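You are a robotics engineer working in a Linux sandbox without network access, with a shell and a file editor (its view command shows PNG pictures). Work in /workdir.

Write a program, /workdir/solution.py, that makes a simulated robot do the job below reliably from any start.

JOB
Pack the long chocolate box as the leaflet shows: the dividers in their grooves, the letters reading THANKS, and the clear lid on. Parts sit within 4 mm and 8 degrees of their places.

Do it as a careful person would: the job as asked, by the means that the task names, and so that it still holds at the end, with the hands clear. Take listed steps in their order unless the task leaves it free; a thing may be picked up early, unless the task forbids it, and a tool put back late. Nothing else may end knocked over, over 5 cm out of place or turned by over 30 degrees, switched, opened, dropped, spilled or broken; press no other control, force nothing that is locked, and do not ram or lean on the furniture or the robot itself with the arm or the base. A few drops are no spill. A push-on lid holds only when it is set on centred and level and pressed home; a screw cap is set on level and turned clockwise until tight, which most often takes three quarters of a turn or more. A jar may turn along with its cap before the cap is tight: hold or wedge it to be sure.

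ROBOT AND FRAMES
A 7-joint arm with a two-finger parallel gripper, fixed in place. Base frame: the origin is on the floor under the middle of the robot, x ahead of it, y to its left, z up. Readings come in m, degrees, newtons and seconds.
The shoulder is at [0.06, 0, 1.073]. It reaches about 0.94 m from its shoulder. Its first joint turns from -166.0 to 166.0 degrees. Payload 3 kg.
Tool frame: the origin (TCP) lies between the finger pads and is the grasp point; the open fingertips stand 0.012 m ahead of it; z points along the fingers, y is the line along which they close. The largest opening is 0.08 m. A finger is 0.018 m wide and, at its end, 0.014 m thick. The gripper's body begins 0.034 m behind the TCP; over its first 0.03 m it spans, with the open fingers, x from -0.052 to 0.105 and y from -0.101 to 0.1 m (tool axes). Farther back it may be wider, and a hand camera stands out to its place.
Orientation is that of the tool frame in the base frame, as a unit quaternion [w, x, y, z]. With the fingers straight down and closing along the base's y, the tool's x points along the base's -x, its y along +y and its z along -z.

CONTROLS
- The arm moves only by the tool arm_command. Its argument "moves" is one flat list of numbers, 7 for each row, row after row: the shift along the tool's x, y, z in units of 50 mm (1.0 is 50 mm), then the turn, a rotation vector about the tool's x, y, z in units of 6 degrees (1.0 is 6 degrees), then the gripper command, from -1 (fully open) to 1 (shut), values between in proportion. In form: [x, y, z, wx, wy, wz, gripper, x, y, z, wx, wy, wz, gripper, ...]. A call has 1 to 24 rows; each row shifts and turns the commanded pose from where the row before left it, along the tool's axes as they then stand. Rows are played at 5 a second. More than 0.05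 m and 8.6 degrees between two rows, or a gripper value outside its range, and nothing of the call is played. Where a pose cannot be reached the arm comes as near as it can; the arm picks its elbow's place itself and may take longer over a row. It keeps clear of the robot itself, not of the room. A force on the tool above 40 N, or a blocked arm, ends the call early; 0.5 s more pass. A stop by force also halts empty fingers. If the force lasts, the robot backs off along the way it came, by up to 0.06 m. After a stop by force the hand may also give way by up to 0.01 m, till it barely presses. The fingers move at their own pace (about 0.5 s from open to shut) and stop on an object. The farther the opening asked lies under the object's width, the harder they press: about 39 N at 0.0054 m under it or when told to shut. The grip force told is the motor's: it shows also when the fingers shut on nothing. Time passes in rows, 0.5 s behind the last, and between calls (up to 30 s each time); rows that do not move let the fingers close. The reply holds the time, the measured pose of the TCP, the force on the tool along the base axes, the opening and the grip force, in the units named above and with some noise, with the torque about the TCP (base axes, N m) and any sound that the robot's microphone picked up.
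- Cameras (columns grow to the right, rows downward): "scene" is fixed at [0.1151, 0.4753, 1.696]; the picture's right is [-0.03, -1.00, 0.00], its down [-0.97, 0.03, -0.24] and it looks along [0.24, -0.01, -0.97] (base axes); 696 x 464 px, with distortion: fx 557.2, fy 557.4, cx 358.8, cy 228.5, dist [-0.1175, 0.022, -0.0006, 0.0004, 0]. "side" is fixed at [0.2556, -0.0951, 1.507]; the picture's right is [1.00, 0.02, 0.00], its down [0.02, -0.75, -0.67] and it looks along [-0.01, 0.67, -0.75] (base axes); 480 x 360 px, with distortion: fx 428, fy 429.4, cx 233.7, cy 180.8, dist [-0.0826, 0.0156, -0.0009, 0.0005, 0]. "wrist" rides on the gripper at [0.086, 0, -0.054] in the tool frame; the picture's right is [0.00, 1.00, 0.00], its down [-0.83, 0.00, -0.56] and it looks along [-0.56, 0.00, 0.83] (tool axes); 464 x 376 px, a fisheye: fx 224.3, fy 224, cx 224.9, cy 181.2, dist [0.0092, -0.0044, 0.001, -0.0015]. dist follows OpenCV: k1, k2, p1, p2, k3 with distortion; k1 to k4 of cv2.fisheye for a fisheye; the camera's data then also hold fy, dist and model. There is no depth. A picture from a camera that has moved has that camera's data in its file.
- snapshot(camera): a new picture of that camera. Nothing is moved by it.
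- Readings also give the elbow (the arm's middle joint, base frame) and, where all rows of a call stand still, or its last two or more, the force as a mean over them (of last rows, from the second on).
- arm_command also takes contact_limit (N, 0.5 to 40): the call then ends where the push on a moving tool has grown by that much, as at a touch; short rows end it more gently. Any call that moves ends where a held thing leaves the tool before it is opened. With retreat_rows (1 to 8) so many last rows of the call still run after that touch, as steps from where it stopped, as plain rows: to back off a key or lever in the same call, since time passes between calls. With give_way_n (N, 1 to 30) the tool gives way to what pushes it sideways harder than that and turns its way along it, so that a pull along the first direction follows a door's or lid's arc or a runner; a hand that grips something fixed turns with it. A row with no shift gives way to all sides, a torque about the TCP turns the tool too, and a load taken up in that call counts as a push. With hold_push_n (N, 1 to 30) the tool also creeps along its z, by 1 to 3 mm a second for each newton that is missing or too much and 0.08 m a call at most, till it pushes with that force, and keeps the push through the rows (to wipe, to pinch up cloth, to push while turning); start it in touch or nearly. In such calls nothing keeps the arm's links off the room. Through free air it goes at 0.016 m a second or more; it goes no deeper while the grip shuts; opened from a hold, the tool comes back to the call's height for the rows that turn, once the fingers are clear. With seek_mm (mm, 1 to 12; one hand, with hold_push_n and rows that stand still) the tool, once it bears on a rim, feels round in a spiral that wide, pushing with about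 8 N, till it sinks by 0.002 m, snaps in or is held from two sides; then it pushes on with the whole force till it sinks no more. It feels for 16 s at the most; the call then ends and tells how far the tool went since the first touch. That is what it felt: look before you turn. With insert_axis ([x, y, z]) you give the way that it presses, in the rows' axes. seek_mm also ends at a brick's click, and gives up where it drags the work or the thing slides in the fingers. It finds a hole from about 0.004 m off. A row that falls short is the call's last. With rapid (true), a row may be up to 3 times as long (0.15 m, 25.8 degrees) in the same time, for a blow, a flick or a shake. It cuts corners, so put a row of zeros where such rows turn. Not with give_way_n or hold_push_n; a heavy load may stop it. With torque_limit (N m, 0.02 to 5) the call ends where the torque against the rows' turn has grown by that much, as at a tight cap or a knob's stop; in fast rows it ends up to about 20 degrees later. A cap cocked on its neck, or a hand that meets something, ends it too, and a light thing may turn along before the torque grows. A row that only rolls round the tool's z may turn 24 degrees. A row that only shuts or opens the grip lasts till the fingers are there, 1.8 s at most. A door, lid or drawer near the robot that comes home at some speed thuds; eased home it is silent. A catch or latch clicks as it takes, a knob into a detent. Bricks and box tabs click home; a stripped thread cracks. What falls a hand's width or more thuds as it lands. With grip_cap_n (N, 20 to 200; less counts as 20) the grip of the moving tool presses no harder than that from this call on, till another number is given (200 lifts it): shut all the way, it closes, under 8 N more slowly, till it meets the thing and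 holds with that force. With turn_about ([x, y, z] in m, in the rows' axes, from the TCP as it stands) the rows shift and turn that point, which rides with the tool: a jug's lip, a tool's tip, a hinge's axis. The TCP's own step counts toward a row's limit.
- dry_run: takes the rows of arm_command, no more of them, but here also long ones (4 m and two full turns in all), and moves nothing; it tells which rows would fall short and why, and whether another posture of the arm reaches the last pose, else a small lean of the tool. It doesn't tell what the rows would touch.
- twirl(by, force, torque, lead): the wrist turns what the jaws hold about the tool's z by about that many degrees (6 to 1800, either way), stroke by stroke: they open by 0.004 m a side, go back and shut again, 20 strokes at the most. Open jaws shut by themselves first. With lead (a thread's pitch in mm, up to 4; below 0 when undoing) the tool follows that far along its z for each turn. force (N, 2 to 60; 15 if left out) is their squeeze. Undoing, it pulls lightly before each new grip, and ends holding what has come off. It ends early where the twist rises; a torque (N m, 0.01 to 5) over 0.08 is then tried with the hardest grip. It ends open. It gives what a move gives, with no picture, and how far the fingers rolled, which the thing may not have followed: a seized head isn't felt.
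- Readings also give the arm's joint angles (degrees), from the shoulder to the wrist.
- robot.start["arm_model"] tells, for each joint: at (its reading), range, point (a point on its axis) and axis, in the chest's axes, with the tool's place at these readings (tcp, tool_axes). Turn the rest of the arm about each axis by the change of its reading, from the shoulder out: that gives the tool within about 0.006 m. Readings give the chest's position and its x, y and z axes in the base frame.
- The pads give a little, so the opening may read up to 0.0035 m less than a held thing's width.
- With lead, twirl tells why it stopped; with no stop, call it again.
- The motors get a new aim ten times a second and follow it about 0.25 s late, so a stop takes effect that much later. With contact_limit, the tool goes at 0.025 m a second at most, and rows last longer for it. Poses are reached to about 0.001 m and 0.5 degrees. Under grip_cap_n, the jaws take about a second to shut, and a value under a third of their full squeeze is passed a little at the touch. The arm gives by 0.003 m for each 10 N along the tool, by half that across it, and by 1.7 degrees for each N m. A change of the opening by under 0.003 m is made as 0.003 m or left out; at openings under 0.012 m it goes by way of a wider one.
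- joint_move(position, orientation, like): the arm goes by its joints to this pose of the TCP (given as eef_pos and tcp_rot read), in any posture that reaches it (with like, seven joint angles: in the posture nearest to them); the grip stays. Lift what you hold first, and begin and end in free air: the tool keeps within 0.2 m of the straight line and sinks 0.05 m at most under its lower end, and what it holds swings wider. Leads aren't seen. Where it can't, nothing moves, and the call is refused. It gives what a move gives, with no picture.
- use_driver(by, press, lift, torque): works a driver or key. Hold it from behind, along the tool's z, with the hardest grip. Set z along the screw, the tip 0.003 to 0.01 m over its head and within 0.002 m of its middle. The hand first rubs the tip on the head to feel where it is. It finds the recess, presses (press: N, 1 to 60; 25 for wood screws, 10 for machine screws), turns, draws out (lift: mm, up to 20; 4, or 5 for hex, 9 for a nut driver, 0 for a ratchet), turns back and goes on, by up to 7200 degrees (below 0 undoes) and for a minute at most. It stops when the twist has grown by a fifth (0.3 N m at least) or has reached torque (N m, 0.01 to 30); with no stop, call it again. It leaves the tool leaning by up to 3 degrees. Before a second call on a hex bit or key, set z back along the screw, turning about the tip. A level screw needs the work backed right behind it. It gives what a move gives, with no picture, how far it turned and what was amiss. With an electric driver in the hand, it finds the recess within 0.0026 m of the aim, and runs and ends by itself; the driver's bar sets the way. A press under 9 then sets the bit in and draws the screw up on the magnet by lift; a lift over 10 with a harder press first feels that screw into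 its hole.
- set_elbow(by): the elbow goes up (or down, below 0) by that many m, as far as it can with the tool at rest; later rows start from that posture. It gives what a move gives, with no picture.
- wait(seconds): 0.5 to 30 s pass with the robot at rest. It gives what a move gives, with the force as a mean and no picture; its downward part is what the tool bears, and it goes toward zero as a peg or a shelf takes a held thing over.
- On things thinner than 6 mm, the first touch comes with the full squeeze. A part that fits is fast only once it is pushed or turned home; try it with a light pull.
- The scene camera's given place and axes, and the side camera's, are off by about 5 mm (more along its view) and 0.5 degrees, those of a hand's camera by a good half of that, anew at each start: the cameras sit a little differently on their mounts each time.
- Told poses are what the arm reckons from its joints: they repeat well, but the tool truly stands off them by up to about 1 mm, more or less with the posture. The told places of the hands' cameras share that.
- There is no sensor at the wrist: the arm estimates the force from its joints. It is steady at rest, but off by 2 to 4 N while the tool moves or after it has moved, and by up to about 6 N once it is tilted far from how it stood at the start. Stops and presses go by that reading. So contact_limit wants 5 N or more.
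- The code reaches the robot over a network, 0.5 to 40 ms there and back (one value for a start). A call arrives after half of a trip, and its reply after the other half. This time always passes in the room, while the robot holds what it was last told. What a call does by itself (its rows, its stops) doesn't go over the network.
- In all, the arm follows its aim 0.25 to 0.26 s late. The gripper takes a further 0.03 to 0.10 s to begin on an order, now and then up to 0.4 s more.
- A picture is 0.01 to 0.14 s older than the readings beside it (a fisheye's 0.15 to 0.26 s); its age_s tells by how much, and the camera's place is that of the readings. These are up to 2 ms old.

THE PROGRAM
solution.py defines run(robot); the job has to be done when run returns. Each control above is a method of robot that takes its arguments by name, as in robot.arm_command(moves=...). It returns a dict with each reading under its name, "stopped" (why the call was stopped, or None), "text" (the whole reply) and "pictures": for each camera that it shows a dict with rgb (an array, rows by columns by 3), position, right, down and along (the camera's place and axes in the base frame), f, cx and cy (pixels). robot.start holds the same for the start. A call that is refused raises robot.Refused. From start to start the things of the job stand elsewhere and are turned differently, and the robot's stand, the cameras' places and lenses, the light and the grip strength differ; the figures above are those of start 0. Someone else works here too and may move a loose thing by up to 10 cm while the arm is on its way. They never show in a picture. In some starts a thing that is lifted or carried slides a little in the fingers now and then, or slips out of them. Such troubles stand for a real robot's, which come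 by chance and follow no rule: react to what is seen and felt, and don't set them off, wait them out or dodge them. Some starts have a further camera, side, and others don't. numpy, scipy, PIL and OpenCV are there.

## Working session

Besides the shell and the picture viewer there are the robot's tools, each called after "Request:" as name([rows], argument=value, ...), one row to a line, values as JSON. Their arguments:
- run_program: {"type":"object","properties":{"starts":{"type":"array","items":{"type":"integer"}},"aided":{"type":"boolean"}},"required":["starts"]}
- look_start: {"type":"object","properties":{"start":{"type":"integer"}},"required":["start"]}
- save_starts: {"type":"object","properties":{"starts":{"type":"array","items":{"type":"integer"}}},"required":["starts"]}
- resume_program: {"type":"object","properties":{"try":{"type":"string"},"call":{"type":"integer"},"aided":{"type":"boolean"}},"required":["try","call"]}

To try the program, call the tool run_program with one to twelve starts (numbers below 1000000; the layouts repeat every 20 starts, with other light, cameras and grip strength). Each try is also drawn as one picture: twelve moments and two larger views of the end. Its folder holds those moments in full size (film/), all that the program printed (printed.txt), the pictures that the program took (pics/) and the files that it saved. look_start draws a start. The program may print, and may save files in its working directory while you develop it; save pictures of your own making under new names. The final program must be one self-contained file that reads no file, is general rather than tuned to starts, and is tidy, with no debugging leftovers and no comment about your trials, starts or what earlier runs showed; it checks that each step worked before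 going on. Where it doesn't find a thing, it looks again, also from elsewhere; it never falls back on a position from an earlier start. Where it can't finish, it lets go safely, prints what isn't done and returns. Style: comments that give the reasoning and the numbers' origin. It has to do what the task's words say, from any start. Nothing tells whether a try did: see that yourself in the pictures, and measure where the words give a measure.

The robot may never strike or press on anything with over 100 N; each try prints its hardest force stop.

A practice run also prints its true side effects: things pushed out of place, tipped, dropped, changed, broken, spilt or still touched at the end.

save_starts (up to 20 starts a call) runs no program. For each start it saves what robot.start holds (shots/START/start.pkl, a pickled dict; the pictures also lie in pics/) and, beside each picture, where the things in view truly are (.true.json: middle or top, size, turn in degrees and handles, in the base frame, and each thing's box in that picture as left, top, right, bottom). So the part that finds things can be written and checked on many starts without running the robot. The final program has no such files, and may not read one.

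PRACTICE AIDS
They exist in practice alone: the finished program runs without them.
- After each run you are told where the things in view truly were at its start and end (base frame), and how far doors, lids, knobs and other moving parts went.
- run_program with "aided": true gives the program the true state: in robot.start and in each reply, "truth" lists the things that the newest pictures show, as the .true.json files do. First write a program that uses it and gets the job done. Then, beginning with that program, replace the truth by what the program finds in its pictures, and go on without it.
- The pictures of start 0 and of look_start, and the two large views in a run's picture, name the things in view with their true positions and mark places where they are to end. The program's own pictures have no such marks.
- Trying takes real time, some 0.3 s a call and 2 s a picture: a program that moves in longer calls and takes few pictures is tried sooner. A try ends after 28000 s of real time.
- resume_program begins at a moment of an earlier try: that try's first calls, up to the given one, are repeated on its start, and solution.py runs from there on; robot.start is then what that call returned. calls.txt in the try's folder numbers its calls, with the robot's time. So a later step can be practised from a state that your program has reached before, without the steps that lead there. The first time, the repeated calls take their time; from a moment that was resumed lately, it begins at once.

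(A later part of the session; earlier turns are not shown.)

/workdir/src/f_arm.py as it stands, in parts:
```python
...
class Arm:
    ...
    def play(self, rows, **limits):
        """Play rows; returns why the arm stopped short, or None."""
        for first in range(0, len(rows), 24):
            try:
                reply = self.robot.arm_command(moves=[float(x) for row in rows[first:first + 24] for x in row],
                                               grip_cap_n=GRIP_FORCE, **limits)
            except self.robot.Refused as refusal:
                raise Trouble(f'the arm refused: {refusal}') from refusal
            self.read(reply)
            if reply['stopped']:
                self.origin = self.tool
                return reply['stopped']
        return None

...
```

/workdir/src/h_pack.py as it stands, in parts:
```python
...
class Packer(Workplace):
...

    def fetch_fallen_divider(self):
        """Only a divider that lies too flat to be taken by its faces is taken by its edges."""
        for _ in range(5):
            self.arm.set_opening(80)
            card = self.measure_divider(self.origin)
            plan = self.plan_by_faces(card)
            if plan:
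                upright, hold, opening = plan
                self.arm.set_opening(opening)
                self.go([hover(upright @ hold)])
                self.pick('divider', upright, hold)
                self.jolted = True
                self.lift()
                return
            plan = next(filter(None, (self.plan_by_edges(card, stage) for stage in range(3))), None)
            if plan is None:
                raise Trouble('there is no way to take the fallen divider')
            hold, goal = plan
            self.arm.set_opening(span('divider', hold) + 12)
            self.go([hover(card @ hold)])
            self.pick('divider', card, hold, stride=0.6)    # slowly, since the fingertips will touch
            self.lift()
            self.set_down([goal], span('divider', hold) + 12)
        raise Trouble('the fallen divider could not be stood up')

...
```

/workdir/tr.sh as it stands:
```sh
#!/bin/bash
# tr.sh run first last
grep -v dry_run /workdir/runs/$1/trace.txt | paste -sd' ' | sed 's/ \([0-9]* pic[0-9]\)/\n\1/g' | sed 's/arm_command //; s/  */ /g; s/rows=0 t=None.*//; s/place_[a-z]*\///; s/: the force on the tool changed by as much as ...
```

```bash
cd /workdir && ./tr.sh 034_start213 139 230 | cut -c1-200; grep dry_run runs/034_start213/trace.txt | tail -3 | cut -c1-420; echo; ./tr.sh 034_start215 80 40000 | grep -v "close_views\|snapshot" | sed 's/fetch_fallen_divider/ffd/; s/J5=[^]]*]//' | cut -c1-170 | head -90
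```

```text
139 pic29 fetch_fallen_divider/measure_divider/close_views/look_from/go rows=5 t=222.9 p=[0.3513, 0.3767, 0.81] f=[0.0, 1.6, 1.6] w=0.0796 J5=[-43.7, 28.4] miss [-0.6 0.6 0. 0.1 -0.1 0. ]
140 pic30 snapshot fetch_fallen_divider/measure_divider/close_views/look_from 
141 pic30 fetch_fallen_divider/set_opening rows=2 t=239.6 p=[0.3512, 0.3769, 0.8099] f=[-0.1, 1.6, 1.6] w=0.0166 J5=[-43.7, 28.4] 
143 pic30 fetch_fallen_divider/go rows=24 t=244.9 p=[0.3164, 0.3957, 0.8002] f=[0.5, 0.5, 0.9] w=0.0166 J5=[-16.2, 19.4] 
144 pic30 fetch_fallen_divider/go rows=13 t=248.1 p=[0.2992, 0.4042, 0.7952] f=[0.4, 0.6, 1.1] w=0.0166 J5=[-0.8, 17.6] miss [ 0.3 0.5 -0.2 -0.3 -0. 0.1]
145 pic30 fetch_fallen_divider/pick/descend rows=3 t=249.2 p=[0.2994, 0.4036, 0.7876] f=[-0.4, 0.8, 1.9] w=0.0166 J5=[-0.9, 16.6] miss [-0.1 0.1 -0.2 -0.2 0.1 0. ]
146 pic30 fetch_fallen_divider/pick/descend rows=6 t=250.9 p=[0.2996, 0.4036, 0.7642] f=[0.1, 0.1, 2.0] w=0.0166 J5=[-1.4, 14.3] miss [-0.3 0.2 -0.8 0.2 -0.3 0. ]
147 pic30 fetch_fallen_divider/pick/take/set_opening rows=2 t=252.8 p=[0.2996, 0.4036, 0.7639] f=[-0.3, 1.1, 1.1] w=0.0014 J5=[-1.4, 14.2] 
148 pic30 fetch_fallen_divider/lift rows=4 t=254.1 p=[0.2993, 0.4032, 0.7949] f=[-0.6, 0.7, 0.7] w=0.0014 J5=[-1.2, 18.2] miss [ 0. -0.5 0.1 0. 0. 0. ]
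214 pic30 let_go/put_back/set_down/lower/go rows=2 t=257.6 p=[0.2994, 0.4033, 0.795] f=[-0.6, 0.8, 0.5] w=0.0014 J5=[-1.2, 18.2] miss [ 0.1 -0.2 0. 0.2 -0.3 0. ]
215 pic30 let_go/put_back/set_down/lower rows=2 t=258.6 p=[0.2994, 0.4036, 0.7791] f=[0.0, -1.2, 1.4] w=0.0014 J5=[-0.1, 16.0] miss [ 0.3 0.1 -0.2 0.2 0.4 0.1]
216 pic30 let_go/put_back/set_down/lower rows=6 t=260.3 p=[0.3005, 0.4036, 0.7652] f=[-0.5, 1.1, 1.1] w=0.0014 J5=[-0.7, 13.9] miss [-0.7 0.6 -0.3 -0.1 0. 0.1]
217 pic30 let_go/put_back/set_down/release/set_opening rows=2 t=261.2 p=[0.3005, 0.4036, 0.7652] f=[-0.4, 1.0, 1.0] w=0.0144 J5=[-0.7, 13.9] 
218 pic30 let_go/put_back/set_down/release/lift rows=3 t=262.3 p=[0.3005, 0.4036, 0.7946] f=[-0.5, 0.7, -0.1] w=0.0144 J5=[-0.5, 17.6] miss [-0. -0. 0.4 0. 0. 0. ]
219 pic30 let_go/release/set_opening rows=2 t=263.4 p=[0.3005, 0.4035, 0.7946] f=[-0.5, 0.6, -0.1] w=0.0263 J5=[-0.5, 17.6] 
220 pic30 let_go/release/lift rows=3 t=264.6 p=[0.3005, 0.4033, 0.8144] f=[0.1, 0.7, 0.6] w=0.0263 J5=[-0.4, 20.3] miss [-0.1 -0.2 0.2 0. 0. 0. ]
211 pic30 dry_run place_divider/regrip_divider/lower/go/way_to/accepts rows=10 t=None p=None f=None w=None J5=[0, 0]  would fall short: row 10 (row 10: the arm would meet the robot's body; short by 0.024 m and 0.0 degrees; another posture of the arm reaches the last pose) 
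212 pic30 dry_run place_divider/regrip_divider/lower/go/way_to/accepts rows=10 t=None p=None f=None w=None J5=[0, 0]  would fall short: row 10 (row 10: the arm would meet the robot's body; short by 0.029 m and 0.0 degrees; another posture of the arm reaches the last pose) 
213 pic30 dry_run let_go/put_back/set_down/lower/go/way_to/accepts rows=1 t=None p=None f=None w=None J5=[0, 0]   

80 pic17 insert rows=4 t=116.8 p=[0.2983, 0.3557, 0.7788] f=[0.8, 1.1, 1.2] w=0.0013  miss [ 0.1 0.3 0.1 -0.1 0.1 0.1]
81 pic17 insert rows=2 t=117.7 p=[0.2984, 0.3558, 0.7709] f=[0.7, 1.1, 1.4] w=0.0013  miss [-0. 0.3 0. -0.1 0.1 0.1]
83 pic18 insert rows=24 t=123.2 p=[0.3001, 0.3555, 0.7543] f=[1.1, -0.4, 0.3] w=0.0013  
84 pic18 insert rows=4 t=124.5 p=[0.2991, 0.3557, 0.7482] f=[1.2, -0.4, 0.8] w=0.0013  miss [-0.1 -0. 0.1 0.1 -0.1 0.1]
85 pic18 insert/release/set_opening rows=2 t=125.6 p=[0.2992, 0.3557, 0.7482] f=[1.2, -0.2, 0.7] w=0.0143  
86 pic18 insert/release/lift rows=5 t=127.2 p=[0.2993, 0.3553, 0.7952] f=[0.8, -0.1, -0.1] w=0.0143  miss [ 0.2 -0.3 -0.2 0. 0. 0. ]
88 pic18 shows/lo/go rows=3 t=128.3 p=[0.3585, 0.3707, 0.7952] f=[0.4, -0.6, 0.2] w=0.0143  miss [-0.1 -0.1 0. 0.1 0. -0. ]
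90 pic19 fetch_divider/set_opening rows=2 t=129.4 p=[0.3582, 0.3707, 0.7954] f=[0.1, -0.7, 0.4] w=0.0143  
92 pic19 fetch_divider/lo/go rows=17 t=133.4 p=[0.156, 0.7593, 0.7961] f=[0.4, -0.4, 0.2] w=0.0143  miss [ 0.5 1.5 -1.1 0.1 0.2 -0.2]
94 pic20 fetch_divider/pick/descend rows=4 t=134.8 p=[0.1987, 0.7339, 0.7769] f=[-0.7, 0.2, 0.3] w=0.0143  miss [-0.6 -0.2 -0.8 -0.1 -0.2 -0.1]
95 pic20 fetch_divider/pick/descend rows=6 t=136.5 p=[0.1989, 0.7337, 0.7521] f=[0.5, 0.0, 0.7] w=0.0143  miss [-0.3 -0.1 0. -0.1 -0.2 -0.1]
96 pic20 fetch_divider/pick/take/set_opening rows=2 t=137.7 p=[0.1989, 0.7338, 0.7521] f=[0.7, 0.1, 0.7] w=0.0013  
97 pic20 fetch_divider/lift rows=4 t=139.0 p=[0.199, 0.7338, 0.7956] f=[1.1, -0.8, 0.4] w=0.0013  miss [ 0.1 -0.1 -0.6 0. 0. 0. ]
99 pic20 insert/lo/go rows=19 t=143.4 p=[0.3581, 0.3692, 0.7951] f=[1.9, 0.5, -0.1] w=0.0013  miss [ 0.8 -0.1 -0.1 -0. -0.3 -0. ]
102 pic21 insert rows=4 t=144.9 p=[0.3235, 0.3293, 0.7775] f=[1.0, 1.1, 0.7] w=0.0013  miss [ 0.4 0.5 0.3 0.2 -0. -0.1]
103 pic21 insert rows=2 t=145.8 p=[0.3236, 0.3295, 0.7694] f=[1.0, 0.1, 1.8] w=0.0013  miss [ 0.2 0.5 0.4 0.2 -0. -0.1]
105 pic22 insert rows=24 t=147.8 p=[0.3243, 0.3282, 0.7639] f=[0.1, -0.1, 1.2] w=0.0  stopped in row 8: the held thing left the tool; the commanded pose is now the measur
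106 pic22 recover/release/set_opening rows=2 t=148.9 p=[0.3241, 0.3281, 0.764] f=[0.0, -0.1, 1.1] w=0.014  
107 pic22 recover/release/lift rows=4 t=150.2 p=[0.3239, 0.3282, 0.7951] f=[0.7, 0.5, -0.1] w=0.014  miss [ 0. 0.2 -0.1 0. 0. 0. ]
108 pic22 ffd/set_opening rows=2 t=151.6 p=[0.3239, 0.3283, 0.7951] f=[0.7, 0.5, 0.0] w=0.0801  
289 pic82 ffd/set_opening rows=2 t=524.5 p=[0.2648, 0.3658, 0.8108] f=[0.7, 0.1, 1.6] w=0.038  
291 pic82 ffd/go rows=13 t=527.6 p=[0.317, 0.3316, 0.795] f=[-0.2, 0.3, 0.5] w=0.038  miss [ 0.7 0.2 -0. 0.1 0.3 -0.1]
292 pic82 ffd/pick/descend rows=3 t=528.8 p=[0.3173, 0.3309, 0.7816] f=[0.3, 0.6, -0.1] w=0.038  miss [-0. -0.1 0.3 0.1 0.3 -0.1]
293 pic82 ffd/pick/descend rows=24 t=534.1 p=[0.3177, 0.3307, 0.7679] f=[1.2, -0.1, 1.6] w=0.038  
294 pic82 ffd/pick/descend rows=17 t=537.7 p=[0.3179, 0.331, 0.762] f=[0.9, 0.4, 1.4] w=0.038  stopped in row 15 TOUCH miss [-0.6 0.4 -4.1 -0.3 0.3 -0.2]
295 pic82 ffd/pick/descend/lift rows=4 t=539.0 p=[0.318, 0.331, 0.7949] f=[0.7, 0.4, 0.6] w=0.038  miss [-0.1 0.1 0.1 0.4 -0.3 0.1]
296 pic82 ffd/set_opening rows=2 t=540.2 p=[0.3181, 0.331, 0.7949] f=[0.8, 0.3, 0.5] w=0.0801  
369 pic106 ffd/set_opening rows=2 t=706.8 p=[0.2045, 0.4586, 0.8104] f=[0.0, 0.7, 1.5] w=0.038  
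371 pic106 ffd/go rows=22 t=711.7 p=[0.2145, 0.4247, 0.7949] f=[0.7, 0.3, 1.0] w=0.038  miss [-0.2 0.4 0.2 0.1 -0.1 0.2]
372 pic106 ffd/pick/descend rows=3 t=712.8 p=[0.2145, 0.4249, 0.776] f=[0.4, 0.1, 0.1] w=0.038  miss [-0.2 0.3 0.5 0.1 -0.1 0.2]
373 pic106 ffd/pick/descend rows=24 t=718.2 p=[0.2157, 0.4244, 0.7613] f=[0.4, 0.8, 2.0] w=0.038  
374 pic106 ffd/pick/descend rows=17 t=722.1 p=[0.2161, 0.424, 0.7521] f=[0.7, 0.5, 6.0] w=0.038  miss [ 1.5 0. -0. 0.3 -0.1 0.3]
375 pic106 ffd/pick/take/set_opening rows=2 t=724.0 p=[0.2162, 0.4236, 0.7516] f=[0.1, 0.2, 5.1] w=0.0  
376 pic106 ffd/pick/take/release/set_opening rows=2 t=725.2 p=[0.2164, 0.4236, 0.7519] f=[0.0, 0.1, 5.1] w=0.038  
377 pic106 ffd/pick/take/release/lift rows=4 t=726.5 p=[0.2173, 0.4229, 0.7938] f=[1.2, 0.4, 0.2] w=0.038  miss [ 1.4 0. 0.9 -0.3 -0. 0. ]
378 pic106 ffd/set_opening rows=2 t=727.8 p=[0.2174, 0.4232, 0.7939] f=[0.8, 0.7, -0.2] w=0.0793  
391 pic110 ffd/set_opening rows=2 t=760.9 p=[0.1753, 0.4583, 0.8102] f=[0.8, -0.3, 0.9] w=0.0515  
393 pic110 ffd/go rows=3 t=762.2 p=[0.2364, 0.4159, 0.7948] f=[1.1, 0.3, 0.5] w=0.0515  miss [-0.3 -0.5 0.3 0.2 0.1 -0.1]
394 pic110 ffd/pick/descend rows=3 t=763.3 p=[0.2366, 0.4152, 0.7811] f=[1.5, 0.8, 0.6] w=0.0515  miss [ 0.2 -0.1 -0.3 0.2 0.1 -0.2]
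395 pic110 ffd/pick/descend rows=24 t=768.7 p=[0.2351, 0.4153, 0.7664] f=[0.0, 1.1, 0.3] w=0.0515  
396 pic110 ffd/pick/descend rows=18 t=772.8 p=[0.2342, 0.4153, 0.7565] f=[1.0, 0.9, 0.4] w=0.0515  miss [-1.5 1.4 0.8 0.2 0.1 -0.1]
397 pic110 ffd/pick/take/set_opening rows=2 t=775.1 p=[0.2342, 0.4153, 0.7565] f=[0.9, 0.7, 0.6] w=0.0  
398 pic110 ffd/pick/take/release/set_opening rows=2 t=776.3 p=[0.2342, 0.4153, 0.7565] f=[1.0, 0.9, 0.3] w=0.0499  
399 pic110 ffd/pick/take/release/lift rows=4 t=777.6 p=[0.2325, 0.4156, 0.7943] f=[0.8, 0.1, 1.0] w=0.0499  miss [-1.2 0.9 1.1 0. 0. 0. ]
400 pic110 ffd/set_opening rows=2 t=778.7 p=[0.2325, 0.4156, 0.7943] f=[0.5, 0.0, 0.9] w=0.0798  
533 pic154 ffd/set_opening rows=2 t=1041.2 p=[0.2676, 0.3686, 0.81] f=[0.9, -0.2, 1.1] w=0.0497  
535 pic154 ffd/go rows=24 t=1046.7 p=[0.3023, 0.3491, 0.7977] f=[-0.6, 1.0, -0.6] w=0.0497  
536 pic154 ffd/go rows=7 t=1048.7 p=[0.3103, 0.3435, 0.795] f=[0.7, 1.0, 0.1] w=0.0497  miss [-0.3 0.1 0.1 -0.2 0.1 -0.2]
537 pic154 ffd/pick/descend rows=3 t=1049.8 p=[0.3105, 0.344, 0.7829] f=[1.1, 1.6, -0.3] w=0.0497  miss [ 0.2 -0. -0. -0.2 0.1 -0.2]
538 pic154 ffd/pick/descend rows=24 t=1055.1 p=[0.3098, 0.344, 0.7677] f=[0.6, 2.4, 0.8] w=0.0497  
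539 pic154 ffd/pick/descend rows=17 t=1059.0 p=[0.3099, 0.3433, 0.758] f=[0.5, 1.3, 0.8] w=0.0497  miss [-0.3 -0. 1.1 -0.2 0.1 -0.1]
540 pic154 ffd/pick/take/set_opening rows=2 t=1064.8 p=[0.3097, 0.3428, 0.7582] f=[0.1, 1.4, 0.9] w=0.0346  
541 pic154 ffd/lift rows=4 t=1066.1 p=[0.3087, 0.3421, 0.7942] f=[1.1, 0.3, -0.7] w=0.0346  miss [-0.8 -0.3 1.2 -0.1 -0. 0. ]
543 pic154 ffd/set_down/lower/go rows=19 t=1070.5 p=[0.1537, 0.7418, 0.7963] f=[1.2, 0.4, -0.1] w=0.0343  miss [ 0.9 -0.8 -1.2 0.1 -0.1 0.1]
544 pic154 ffd/set_down/lower rows=2 t=1071.4 p=[0.1529, 0.7436, 0.7686] f=[-1.8, 0.7, 1.5] w=0.0354  stopped in row 2: the force on the tool passed its limit at 68 N (th
546 pic154 recover/put_back/set_down/lower/go rows=22 t=1076.4 p=[0.3087, 0.3422, 0.7956] f=[-0.1, 1.0, 0.0] w=0.0  miss [-1.3 -0.3 -0.1 -0.2 -0. 0.2]
547 pic154 recover/release/set_opening rows=2 t=1077.7 p=[0.3089, 0.3426, 0.7958] f=[0.3, 1.5, 0.0] w=0.0502  
548 pic154 recover/release/lift rows=24 t=1081.7 p=[0.5379, 0.3951, 0.7502] f=[0.9, -0.3, 0.9] w=0.0502  stopped in row 17: the force on the tool passed its limit at 56 N
549 pic154 ffd/set_opening rows=2 t=1082.8 p=[0.5374, 0.3978, 0.7524] f=[1.0, 1.6, 8.4] w=0.0798  
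12290 pic154 ffd/set_opening rows=2 t=1583.3 p=[0.5374, 0.3977, 0.7524] f=[0.7, 1.5, 8.5] w=0.0798  
24030 pic154 ffd/set_opening rows=2 t=2092.9 p=[0.5373, 0.3977, 0.7524] f=[0.6, 1.5, 8.5] w=0.0798  
35770 pic154 let_go/release/set_opening rows=2 t=2622.2 p=[0.5373, 0.3977, 0.7524] f=[0.3, 1.7, 8.6] w=0.0798  
35771 pic154 let_go/release/lift rows=4 t=2623.6 p=[0.5364, 0.3986, 0.7938] f=[0.3, 2.4, 0.4] w=0.0801  miss [ 1.5 -0.6 0.7 0.6 0.4 -0.4]
```

View /workdir/runs/034_start215/film.png

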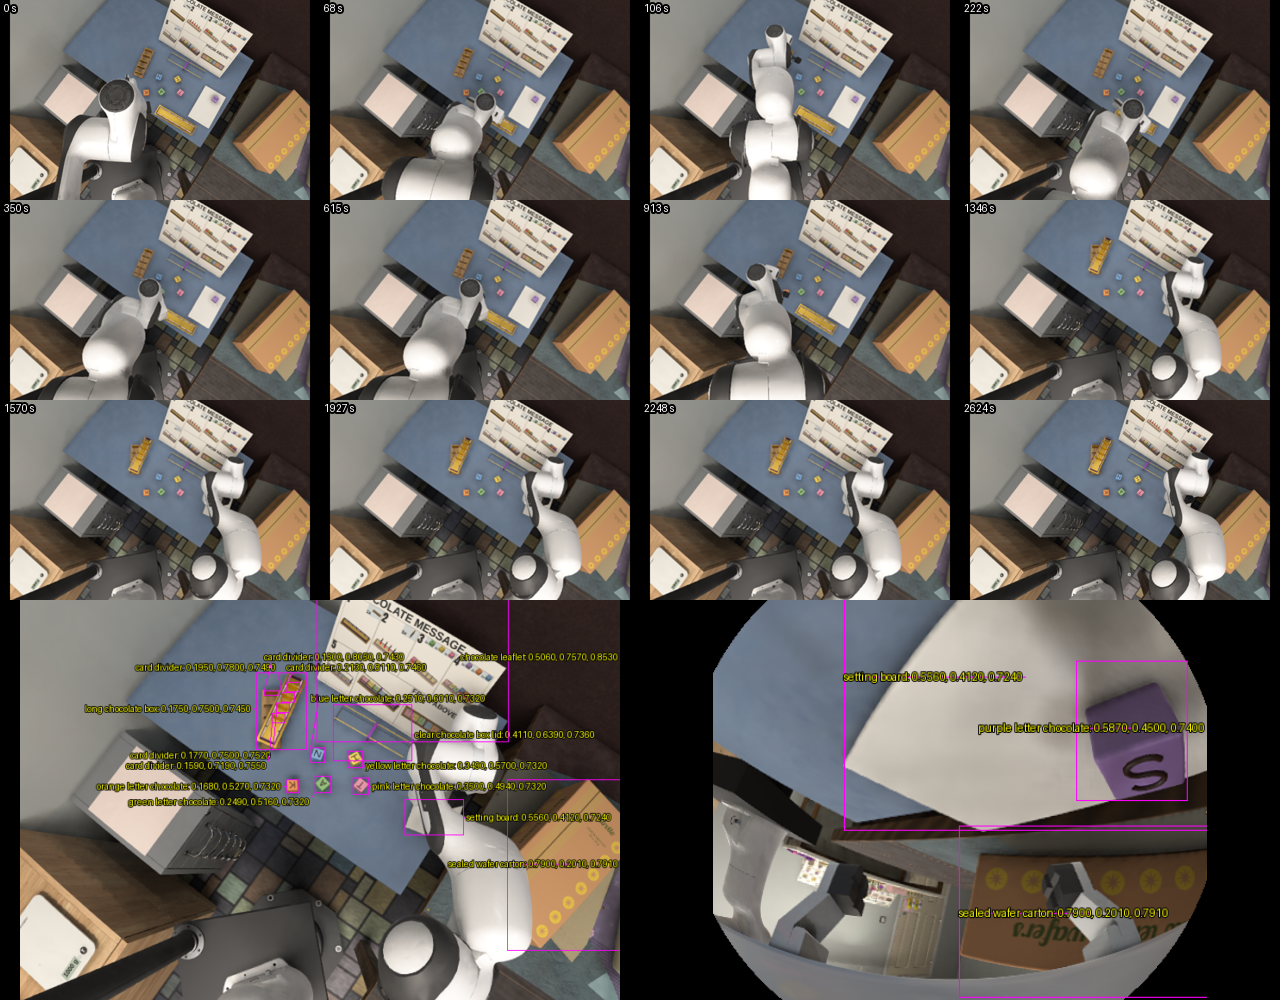

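```bash
cd /workdir && cat src/e_loose.py; cat dev/rec.py; cat tcards.py mkcards.py; ls -la *.pkl; sed -n 131,260p src/b_vision.py
```

```text
# ------------------------------------------------------------------ finding a fallen divider

CARD_CORNERS = CARD * np.array([(1, 0, 1), (-1, 0, 1), (-1, 0, -1), (1, 0, -1)])
# The ranges of a fallen divider's turns about its length and then its normal: it stands, lies,
# leans with a long or a short edge down, or stands on a corner.
STANCES = (((0, 0), (0, 0)), ((90, 0), (90, 0)), ((-90, 0), (90, 0)), ((-90, 90), (90, 90)), ((0, -45), (0, 45)))
CARD_FACE = CARD * np.mgrid[-1:1:9j, 0:1, -1:1:7j].reshape(3, -1).T


def outline_map(view, blur):
    """A divider mirrors what is around it, so it may be lighter or darker than its ground. Hence
    three layers: two for the thinned edges, with their angles doubled so that both sides are alike,
    and one for whether a pixel's colour could be the gold's at all."""
    logs = np.log(view.rgb + 20)
    down, right = np.gradient(cv2.GaussianBlur(logs, (0, 0), 0.8) - cv2.GaussianBlur(logs, (0, 0), 4), axis=(0, 1))
    edges = np.dstack([(down ** 2 - right ** 2).sum(-1), -2 * (down * right).sum(-1)])
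    strength = np.linalg.norm(edges, axis=-1) + 1e-6
    thin = (strength / cv2.dilate(strength, np.ones((5, 5)))) ** 0.5
    edges *= (thin / np.sqrt(strength * (strength + 0.04 ** 2)))[..., None]
    gold = ramp(-view.hue[..., 1] - np.maximum(view.hue[..., 0], 0), 0, 0.25)
    return cv2.GaussianBlur(np.dstack([edges, gold]).astype(np.float32), (0, 0), blur)


def card_scores(cards, views, maps):
    """How well the near faces of dividers at these poses suit the pictures: edges all round, and
    gold within."""
    middles, normals = cards[:, :3, 3], cards[:, :3, 1]
    points = middles[:, None] + CARD_CORNERS @ cards[:, :3, :3].transpose(0, 2, 1)
    along, sides, gold, weights = np.linspace(0.08, 0.92, 6)[:, None], 0, 0, 0.5
    for view, image in zip(views, maps):
        towards = np.sign(((view.camera[:3, 3] - middles) * normals).sum(1, keepdims=True))
        corners = view.project(points + (CARD[1] * towards * normals)[:, None])
        ways = np.roll(corners, -1, 1) - corners
        rim = (corners[:, :, None] + along * ways[:, :, None]).reshape(len(cards), -1, 2)
        found = sample(image, rim).reshape(-1, 4, len(along), 3).mean(2)
        angles = 2 * np.arctan2(ways[..., 1], ways[..., 0])
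        # Seen edge on, its outline would suit any line.
        area = np.abs(np.linalg.det(ways[:, :2]))
        weight = ramp(area / np.linalg.norm(ways, axis=-1).max(1), 4, 12)
        weights += weight
        sides += weight[:, None] * (found[..., 0] * np.cos(angles) + found[..., 1] * np.sin(angles))
        gold += weight * sample(image, 0.6 * rim[:, 1::3] + 0.4 * corners.mean(1, keepdims=True))[..., 2].mean(1)
    return (sides.mean(1) + sides.min(1)) / 2 / weights * np.sqrt(gold / weights)


def poses(positions, rotations):
    matrices = np.tile(np.eye(4), (len(positions), 1, 1))
    matrices[:, :3, 3], matrices[:, :3, :3] = positions, rotations.as_matrix()
    return matrices


class Relief:
    """The height of the known things around a spot, mm by mm."""

    def __init__(self, blocks, near):
        self.origin = near[:2] - 150
        grid = np.mgrid[0:300, 0:300, 0:1].reshape(3, 300, 300).transpose(1, 2, 0) + (*self.origin, 0)
        self.heights = np.zeros((300, 300))
        for block in blocks:        # a card may touch a wall without being on top of it
            middle = block.frame[2, 3]
            self.heights = np.maximum(self.heights, (block.gap(grid + (0, 0, middle)) < -0.5) * (middle + block.half[2]))

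    def clearances(self, cards):
        """How high the points of each divider's face are over what lies under them."""
        points = cards[:, None, :3, 3] + CARD_FACE @ cards[:, :3, :3].transpose(0, 2, 1)
        cells = np.clip(points[..., :2] - self.origin + 0.5, 0, 299).astype(int)
        return points[..., 2] - np.abs(cards[:, 2, 1:2]) * CARD[1] - self.heights[cells[..., 0], cells[..., 1]]


def find_card(views, near, blocks, others):
    """The likeliest pose of a divider within 80 mm of a spot, apart from the others, and its score.
    Many ways to stand, lie or lean on the blocks are tried by chance, and the best are improved."""
    relief, random, count, seeds = Relief(blocks, near), np.random.default_rng(0), 30000, []

    def scores_of(cards):
        scores = card_scores(cards, views, maps)
        for other in others:
            scores[centred(14, 4.5, -9, 9, other).gap(cards[:, :3, 3]) < 0] = 0
        return scores

    maps = [outline_map(view, 2.5) for view in views]
    for stance in 3 * STANCES:
        angles = random.uniform((0, *stance[0]), (180, *stance[1]), (count, 3))
        cards = poses(np.zeros((count, 3)), Rotation.from_euler('ZXY', angles, degrees=True))
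        cards[:, :2, 3] = near[:2] + random.uniform(-80, 80, (count, 2))
        cards[:, 2, 3] = random.choice((0, 0, 0, BOARD), count) - relief.clearances(cards).min(1)
        seeds.append(cards[np.argsort(-scores_of(cards))[:16]])
    cards = np.concatenate(seeds)
    # One that stands or lies stays so. The others are freer to suit chance edges, so they count less.
    aslant = np.repeat([first != last for first, last in 3 * STANCES], 16)
    freedom = np.where(aslant[:, None, None], 1, (1, 1, 0.15, 0, 0, 1))
    for blur, spread, rounds in ((2.5, 1.4, 4), (1.5, 0.7, 5), (0.8, 0.35, 5), (0.8, 0.15, 4)):
        maps = [outline_map(view, blur) for view in views]
        for _ in range(rounds):
            changes = (freedom * np.vstack([np.zeros(6), random.normal(size=(80, 6)) * spread])).reshape(-1, 6)
            starts = cards.repeat(81, 0)
            trials = poses(starts[:, :3, 3] + changes[:, :3],
                           Rotation.from_rotvec(changes[:, 3:] / 12) * Rotation.from_matrix(starts[:, :3, :3]))
            scores = scores_of(trials).reshape(-1, 81)
            cards = trials[81 * np.arange(len(cards)) + scores.argmax(1)]
    scores = scores.max(1) * ((relief.clearances(cards) < -2.5).mean(1) < 0.1)
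    best = np.argmax(scores * (1 - 0.15 * aslant))
    return grounded(cards[best], relief.clearances(cards[best, None]).min()), scores[best]


def find_card_on_floor(views, box, others):
    """Like find_card, for one that lies flat in the box. Only thin lines show of it, gold on gold,
    but it has few ways to lie."""
    cards = np.array([box @ flat(x, y, heading, FLOOR + CARD[1]) @ turn(x=90)
                      for x, y, heading in product(range(-86, 87), range(-3, 4), range(-12, 13, 2))])
    scores = card_scores(cards, views, [outline_map(view, 0.8) for view in views])
    for other in others:
        scores[Block(-CARD, CARD, other).gap(cards[:, :3, 3]) < CARD[0] - 1] = 0
    return cards[scores.argmax()], scores.max()
def _truth(robot,arm,at,name='card divider'):
    T=robot.snapshot(camera='wrist')['truth']
    T=[t for t in T if t['name']==name]
    if not T: return None
    c=min(T,key=lambda t:np.hypot(*(np.array(t['centre'][:2])*1e3-at[:2])))
    return (np.array(c['centre'])*1e3-(0,0,720)).round(1),c.get('tilt'),c.get('yaw')
_md=Workplace.measure_divider
def md(self,o):
    c=_md(self,o); print('   card',c[:3,3].round(1),'lean',np.degrees(np.arcsin(c[2,1])).round(),'x up',np.degrees(np.arcsin(c[2,0])).round(),'pic',_N[0],'call',_CALL[0],'truth',_truth(self.robot,self.arm,c[:3,3])); return c
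Workplace.measure_divider=md
for _n in ('plan_by_faces','plan_by_edges'):
    def _w(n):
        f=getattr(Packer,n)
        def g(self,card,*a):
            r=f(self,card,*a)
            if r is not None and _tb.extract_stack()[-2].name!='plan_by_edges': print('     ',n[8:],*a,polar(card@r[n=='plan_by_faces'])[2:5].round(), a and polar(r[1]@r[0])[2:5].round())
            return r
        setattr(Packer,n,g)
    _w(_n)
def _run(robot):
    p=Packer(robot); arm=p.arm; p.attempt(p.survey)
    rng=np.random.default_rng(int(abs(p.parts['box'][0,3])*10))
    for k,what in enumerate(rng.permutation(['rack','box','table','table','box'])):
        p.fetch_divider(k)
        at={'table':lambda:flat(*p.free_spots('divider',p.parts['rack'][:2,3])[0],0),'rack':lambda:p.parts['rack']@shift(rng.uniform(-30,30),rng.uniform(-70,70)),'box':lambda:p.parts['box']@shift(rng.uniform(-90,90),rng.uniform(-25,25))}[what]()[:2,3]
        p.go(flat(*at,azimuth(at)+s,75)@DOWN@turn(x=rng.choice([-8,8])) for s in rng.uniform(120,330,8))
        d=rng.normal(size=2)*8; arm.opening=14
        arm.play([arm.row(shift(*d))]*2+[arm.row(np.eye(4))]*2); arm.origin=arm.tool
        print(k,what); p.recover(Slipped('x'))
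        if not p.attempt(p.place_divider,k): print('GAVE UP'); return
        print('  done',_CALL[0])
from rp import *
from multiprocessing import Pool
import sys
C=pickle.load(open('cardset.pkl','rb'))
def one(i):
    e=C[i]; V=[]
    for pic,m in e['views']:
        v=View(pic,80,m,1); v.balance(table_gain(v,v.tool[:2,3])); V.append(v)
    p=packer(e['parts'],slots=e['slots'])
    card,score=find_card(V,e['near'],p.others('divider','leaflet'),e['known'])
    lean=abs(np.degrees(np.arcsin(card[2,1])))
    return f"{e['tag']:8} {score:.2f} miss {(card[:3,3]-e['c']).round(1)} z {e['c'][2]:.0f} lean {lean:.0f} true {min(e['tilt'],180-e['tilt'])}"+(' <<<' if np.linalg.norm(card[:3,3]-e['c'])>2.5 or abs(lean-min(e['tilt'],180-e['tilt']))>4 else '')
if __name__=='__main__':
    cv2.setNumThreads(1)
    with Pool(os.cpu_count()) as P: print('\n'.join(P.map(one,[int(a) for a in sys.argv[1:]] or range(len(C)))))
from rp import *
import re
from drops_lib import D
C=[]
for i,e in enumerate(D):
    p=packer(e['parts'],slots=e['slots'])
    known=[slot(p.parts['rack'],k) for k in p.slots]
    for t in e['truth']:
        if t is not e['t']: known.append(flat(*(np.array(t['centre'][:2])*1e3),t['yaw'],t['centre'][2]*1e3-720)@turn(x=t.get('tilt',0)))
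    C.append(dict(views=e['views'],near=np.r_[e['at'],10],parts=e['parts'],slots=e['slots'],known=known,c=e['c'],tilt=e['t'].get('tilt',0),tag=f'd{i}'))
for d in sorted(glob.glob('runs/025_*')):
    r=Run(d[5:]); snaps=[l for l in open(d+'/trace.txt') if ' snapshot ' in l]
    calls=[int(l.split()[0]) for l in snaps]; st=pickle.load(open(d+'/state.pkl','rb'))[-1]; seen=set()
    for l in open(d+'/printed.txt'):
        m=re.search(r'card \[(.*?)\].*call (\d+) truth \(array\(\[(.*?)\]\), (\d+)',l)
        if not m: continue
        c=np.array([float(x) for x in m[3].split(',')]); k=calls.index(int(m[2]))+1
        if tuple(c) in seen: continue
        seen.add(tuple(c)); parts={n:w for n,w in st['parts'].items() if n!='divider'}
        C.append(dict(views=[(r.P[j],st['mount']) for j in range(k-3,k+1)],near=c+(5,-5,0),parts=parts,slots=st['slots'],known=[slot(parts['rack'],k) for k in st['slots']],c=c,tilt=int(m[4]),tag=d[-3:]+':'+m[2]))
pickle.dump(C,open('cardset.pkl','wb')); print(len(C))
-rw-r--r-- 1 agent agent      288 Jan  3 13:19 c146.pkl
-rw-r--r-- 1 agent agent     8417 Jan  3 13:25 cardposes.pkl
-rw-r--r-- 1 agent agent     3753 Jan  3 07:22 cards.pkl
-rw-r--r-- 1 agent agent 29777148 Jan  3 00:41 tour2.pkl

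SIGNS = np.array([(x, y, z) for x in (1, -1) for y in (1, -1) for z in (1, -1)])


def body_edges(half, inset, counts, channel, middle=(0, 0, 0)):
    """The twelve edges of a cuboid, each used where it forms the outline. Seen aslant, a rounded
    edge's outline lies inside the sharp corner: by `inset`."""
    edges, unit = [], np.eye(3)
    for i, j, k in ((0, 1, 2), (1, 2, 0), (2, 0, 1)):
        for s, t in SIGNS[:4, 1:]:
            corner = (s * unit[i] + t * unit[j]) * np.subtract(half, inset) + middle
            length = 0.85 * unit[k] * half
            edges.append((corner - length, corner + length, counts[k], -s * unit[i] - t * unit[j], channel,
                          s * unit[i], t * unit[j]))
    return edges


PROFILE_STEP = 0.25     # px between the samples across an edge


def edge_profiles(model, view, where, blocks, reach):
    """For the model's visible points: their indices, pixels, image normals, and the slope of the
    picture along each normal, out to `reach` pixels either way."""
    points = apply(where, model.points)
    beside = apply(where, model.points + 0.8 * model.rising)
    blocks = [*blocks, *model.at(where)]
    pixels = view.project(points)
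    along = view.project(apply(where, model.points + 0.1 * model.along)) - pixels
    along /= np.linalg.norm(along, axis=1, keepdims=True) + 1e-12
    normals = along[:, ::-1] * (-1, 1)
    rise = ((view.project(beside) - pixels) * normals).sum(1)
    normals *= np.sign(rise)[:, None]
    facing = np.einsum('nfk,nk->nf', model.faces, apply(inv(where), view.camera[:3, 3]) - model.points)
    shows = np.where(model.faces.any((1, 2)), facing.prod(1) < 0, view.sees(beside, blocks))
    index = np.flatnonzero(shows & view.sees(points, blocks) & (np.abs(rise) > 0.1))
    offsets = np.arange(-reach - 1, reach + 1.01, PROFILE_STEP)
    values = np.zeros((len(index), len(offsets)))
    for name in set(model.names[index]):
        mine = model.names[index] == name
        i = index[mine]
        across = pixels[i, None] + normals[i, None] * offsets[:, None]
        for aside in (-0.7, 0, 0.7):
            values[mine] += sample(view.channel(name), across + aside * along[i, None]) / 3
    slopes = ndimage.gaussian_filter1d(values, 2.4, axis=1, order=1, mode='nearest') / PROFILE_STEP
    return index, pixels[index], normals[index], slopes[:, 4:-4]


def best_draw(slopes, jacobian, sigma, reach):
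    """Of many random changes of the pose, the one that lays most points on edges."""
    strength = ndimage.gaussian_filter1d(np.clip(slopes / 12, -0.3, 1), reach / 2.5, axis=1, mode='constant')
    random, best = np.random.default_rng(0), np.zeros(len(sigma))
    for spread in (1, 0.4, 0.15):
        draws = best + random.normal(size=(1000, len(sigma))) * sigma * spread
        draws[0] = best
        columns = np.clip((draws @ jacobian.T + reach) / PROFILE_STEP + 0.5, 0, slopes.shape[1] - 1)
        scores = strength[np.arange(len(slopes)), columns.astype(int)].mean(1)
        best = draws[np.argmax(scores - 0.002 * ((draws / sigma) ** 2).sum(1))]
    return best


def nearest_edges(slopes, reach):
    """The offset of the strongest near edge in each profile, and whether there is one."""
    offsets = np.arange(slopes.shape[1]) * PROFILE_STEP - reach
    left, middle, right = slopes[:, :-2], slopes[:, 1:-1], slopes[:, 2:]
    peaks = (middle >= left) & (middle > right) & (middle > 3)
    merit = np.where(peaks, middle * np.exp(-(offsets[1:-1] / reach) ** 2), 0)
    at = np.arange(len(slopes)), merit.argmax(1)
    vertex = (left[at] - right[at]) / np.minimum(2 * (left[at] - 2 * middle[at] + right[at]), -1e-9)
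    return offsets[1:-1][at[1]] + PROFILE_STEP * np.clip(vertex, -1, 1), peaks.any(1)


def fit(model, views, guess, sigma, blocks=(), reach=8):
    """Move a model from its guessed pose until its edges lie on those of the pictures.

    sigma tells how far off the guess may be, along and about the model's axes. Returns the pose
    and the share of the visible edges that were found where the model has them.
    """
    sigma, x, share = np.add(sigma, 1e-3), np.zeros(6), 0.0
    for stage, reach in enumerate((reach, 3, 2, 1.5, 1.5)):
        slopes, jacobian, by_hue = [], [], []
        for view in views:
            index, pixels, normals, profile = edge_profiles(model, view, guess @ step(x), blocks, reach)
            nudged = [view.project(apply(guess @ step(x + nudge), model.points[index])) for nudge in 0.01 * np.eye(6)]
            slopes.append(profile)
            jacobian.append(((nudged - pixels) * normals).sum(2).T / 0.01)
            by_hue += [name not in MIXES for name in model.names[index]]
        slopes, jacobian = np.vstack(slopes), np.vstack(jacobian)
        if len(slopes) < 6:
            return guess, 0.0
        if stage == 0:
            x = best_draw(slopes, jacobian, sigma, reach)
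            continue
        # Blur makes the brighter side's hue spread, by some 0.7 px: one more unknown, lest the
        # size of an outline be mistaken for its distance.
        jacobian, spread, start = np.column_stack([jacobian, by_hue]), np.r_[sigma, 0.7], np.r_[x, 0]
        offsets, found = nearest_edges(slopes, reach)
        change = np.zeros(7)
        for _ in range(6):      # least squares with Cauchy weights; an edge is good to 0.5 px
            misses = offsets - jacobian @ change
            weights = found / (1 + (3 * misses / reach) ** 2) / 0.5 ** 2
            change = np.linalg.solve(jacobian.T * weights @ jacobian + np.diag(spread ** -2),
                                     jacobian.T @ (weights * offsets) - start / spread ** 2)
        x = x + change[:6]
        share = np.mean(found & (np.abs(misses) < 0.9))
    return guess @ step(x), share


def fit_mount(model, views, sightings, guess):
    """The camera's mount and a level model's pose that best explain where each view alone has it."""
    points = [model.points[view.sees(apply(seen, model.points))][::5] for view, seen in zip(views, sightings)]
    pixels = [view.project(apply(seen, own)) for view, seen, own in zip(views, sightings, points)]
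    # The mount is told to some 3 mm and 0.3 degrees, and the table's height is known.
    sigma = np.array([3, 3, 3, 0.3, 0.3, 0.3, 10, 10, 0.5, 0.05, 0.05, 2])

    def misses(x):
        mount, where = MOUNT @ step(x[:6]), guess @ step(x[6:])
        # The arm's own errors shift all points of a view alike, so each counts for little.
        return np.concatenate([(view.project(apply(where, own), view.tool @ mount) - seen).ravel() / 3
                               for view, own, seen in zip(views, points, pixels)] + [x / sigma])
    x = least_squares(misses, np.zeros(12), loss='soft_l1').x
    return MOUNT @ step(x[:6]), guess @ step(x[6:])
```

```bash
cd /workdir && for d in runs/0[12][0-9]_* runs/03[0-9]_*; do [ -f $d/trace.txt ] && grep -H "left the tool" $d/trace.txt | sed 's/runs\///; s/trace.txt//; s/arm_command//; s/f=\[[^]]*\]//; s/J5=\[[^]]*\]//; s/: the held.*//; s/look_over\/look_from/lo/' ; done | cut -c1-190
```

```text
016_start101/:248 pic46  place_letter/insert/lo/go/move rows=11 t=315.1 p=[0.324, 0.502, 0.7958]  w=0.0 stopped in row 7
017_start102/:230 pic48  place_letter/insert/lo/go/move rows=17 t=310.9 p=[0.1237, 0.6831, 0.7954]  w=0.0 stopped in row 14
017_start102/:325 pic76  place_letter/fetch_letter/take_letter/lift/move rows=4 t=397.9 p=[0.1677, 0.6592, 0.7949]  w=0.0165 stopped in row 4
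017_start109/:133 pic27  place_divider/fetch_divider/lift/move rows=4 t=191.4 p=[0.1447, 0.6887, 0.7944]  w=0.0 stopped in row 4
028_start119/:347 pic56  place_divider/fetch_fallen_divider/set_down/lower/go/move rows=19 t=544.5 p=[0.53, 0.3862, 0.7949]  w=0.0 stopped in row 4
029_start119/:156 pic32  move rows=17 t=187.5 p=[0.6296, -0.0016, 0.7962]  w=0.0 stopped in row 5
030_start124/:179 pic36  place_letter/insert/lo/go/move rows=21 t=217.1 p=[0.4388, -0.1145, 0.7949]  w=0.0 stopped in row 5
030_start124/:521 pic104  place_letter/insert/lo/go/move rows=19 t=609.0 p=[0.4679, 0.033, 0.7958]  w=0.0058 stopped in row 11
031_start146/:31 pic8  place_divider/fetch_divider/lift/move rows=4 t=48.4 p=[0.4375, 0.3688, 0.795]  w=0.0 stopped in row 4
031_start146/:298 pic84  place_divider/_insert/insert/lo/go/move rows=19 t=494.5 p=[0.5316, 0.3251, 0.7945]  w=0.0 stopped in row 5
033_start206/:314 pic63  place_letter/fetch_letter/take_letter/lift/move rows=5 t=395.6 p=[0.455, 0.0634, 0.7954]  w=0.0043  stopped in row 5
033_start211/:448 pic85  place_lid/fetch_lid/lift/move rows=5 t=599.8 p=[0.3181, 0.6153, 0.795]  w=0.0405  stopped in row 5
034_start213/:33 pic8  place_divider/insert/lo/go/move rows=9 t=56.1 p=[0.2252, 0.5101, 0.7953]  w=0.0  stopped in row 6
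034_start213/:103 pic22  place_divider/insert/move rows=4 t=164.4 p=[0.3049, 0.3999, 0.7797]  w=0.0  stopped in row 4
034_start215/:105 pic22  place_divider/insert/move rows=24 t=147.8 p=[0.3243, 0.3282, 0.7639]  w=0.0  stopped in row 8
034_start217/:238 pic48  place_letter/fetch_letter/set_down/lower/go/move rows=13 t=298.5 p=[0.3686, 0.2815, 0.7956]  w=0.0143  stopped in row 13
034_start229/:149 pic30  place_letter/fetch_letter/take_letter/lift/move rows=5 t=202.8 p=[0.6319, 0.5616, 0.7954]  w=0.0051  stopped in row 5
034_start229/:333 pic65  place_letter/fetch_letter/take_letter/lift/move rows=5 t=426.9 p=[0.2312, 0.3885, 0.7943]  w=0.0133  stopped in row 5
034_start229/:386 pic76  place_letter/fetch_letter/take_letter/lift/move rows=4 t=490.3 p=[0.4409, 0.4426, 0.7951]  w=0.0164  stopped in row 4
```

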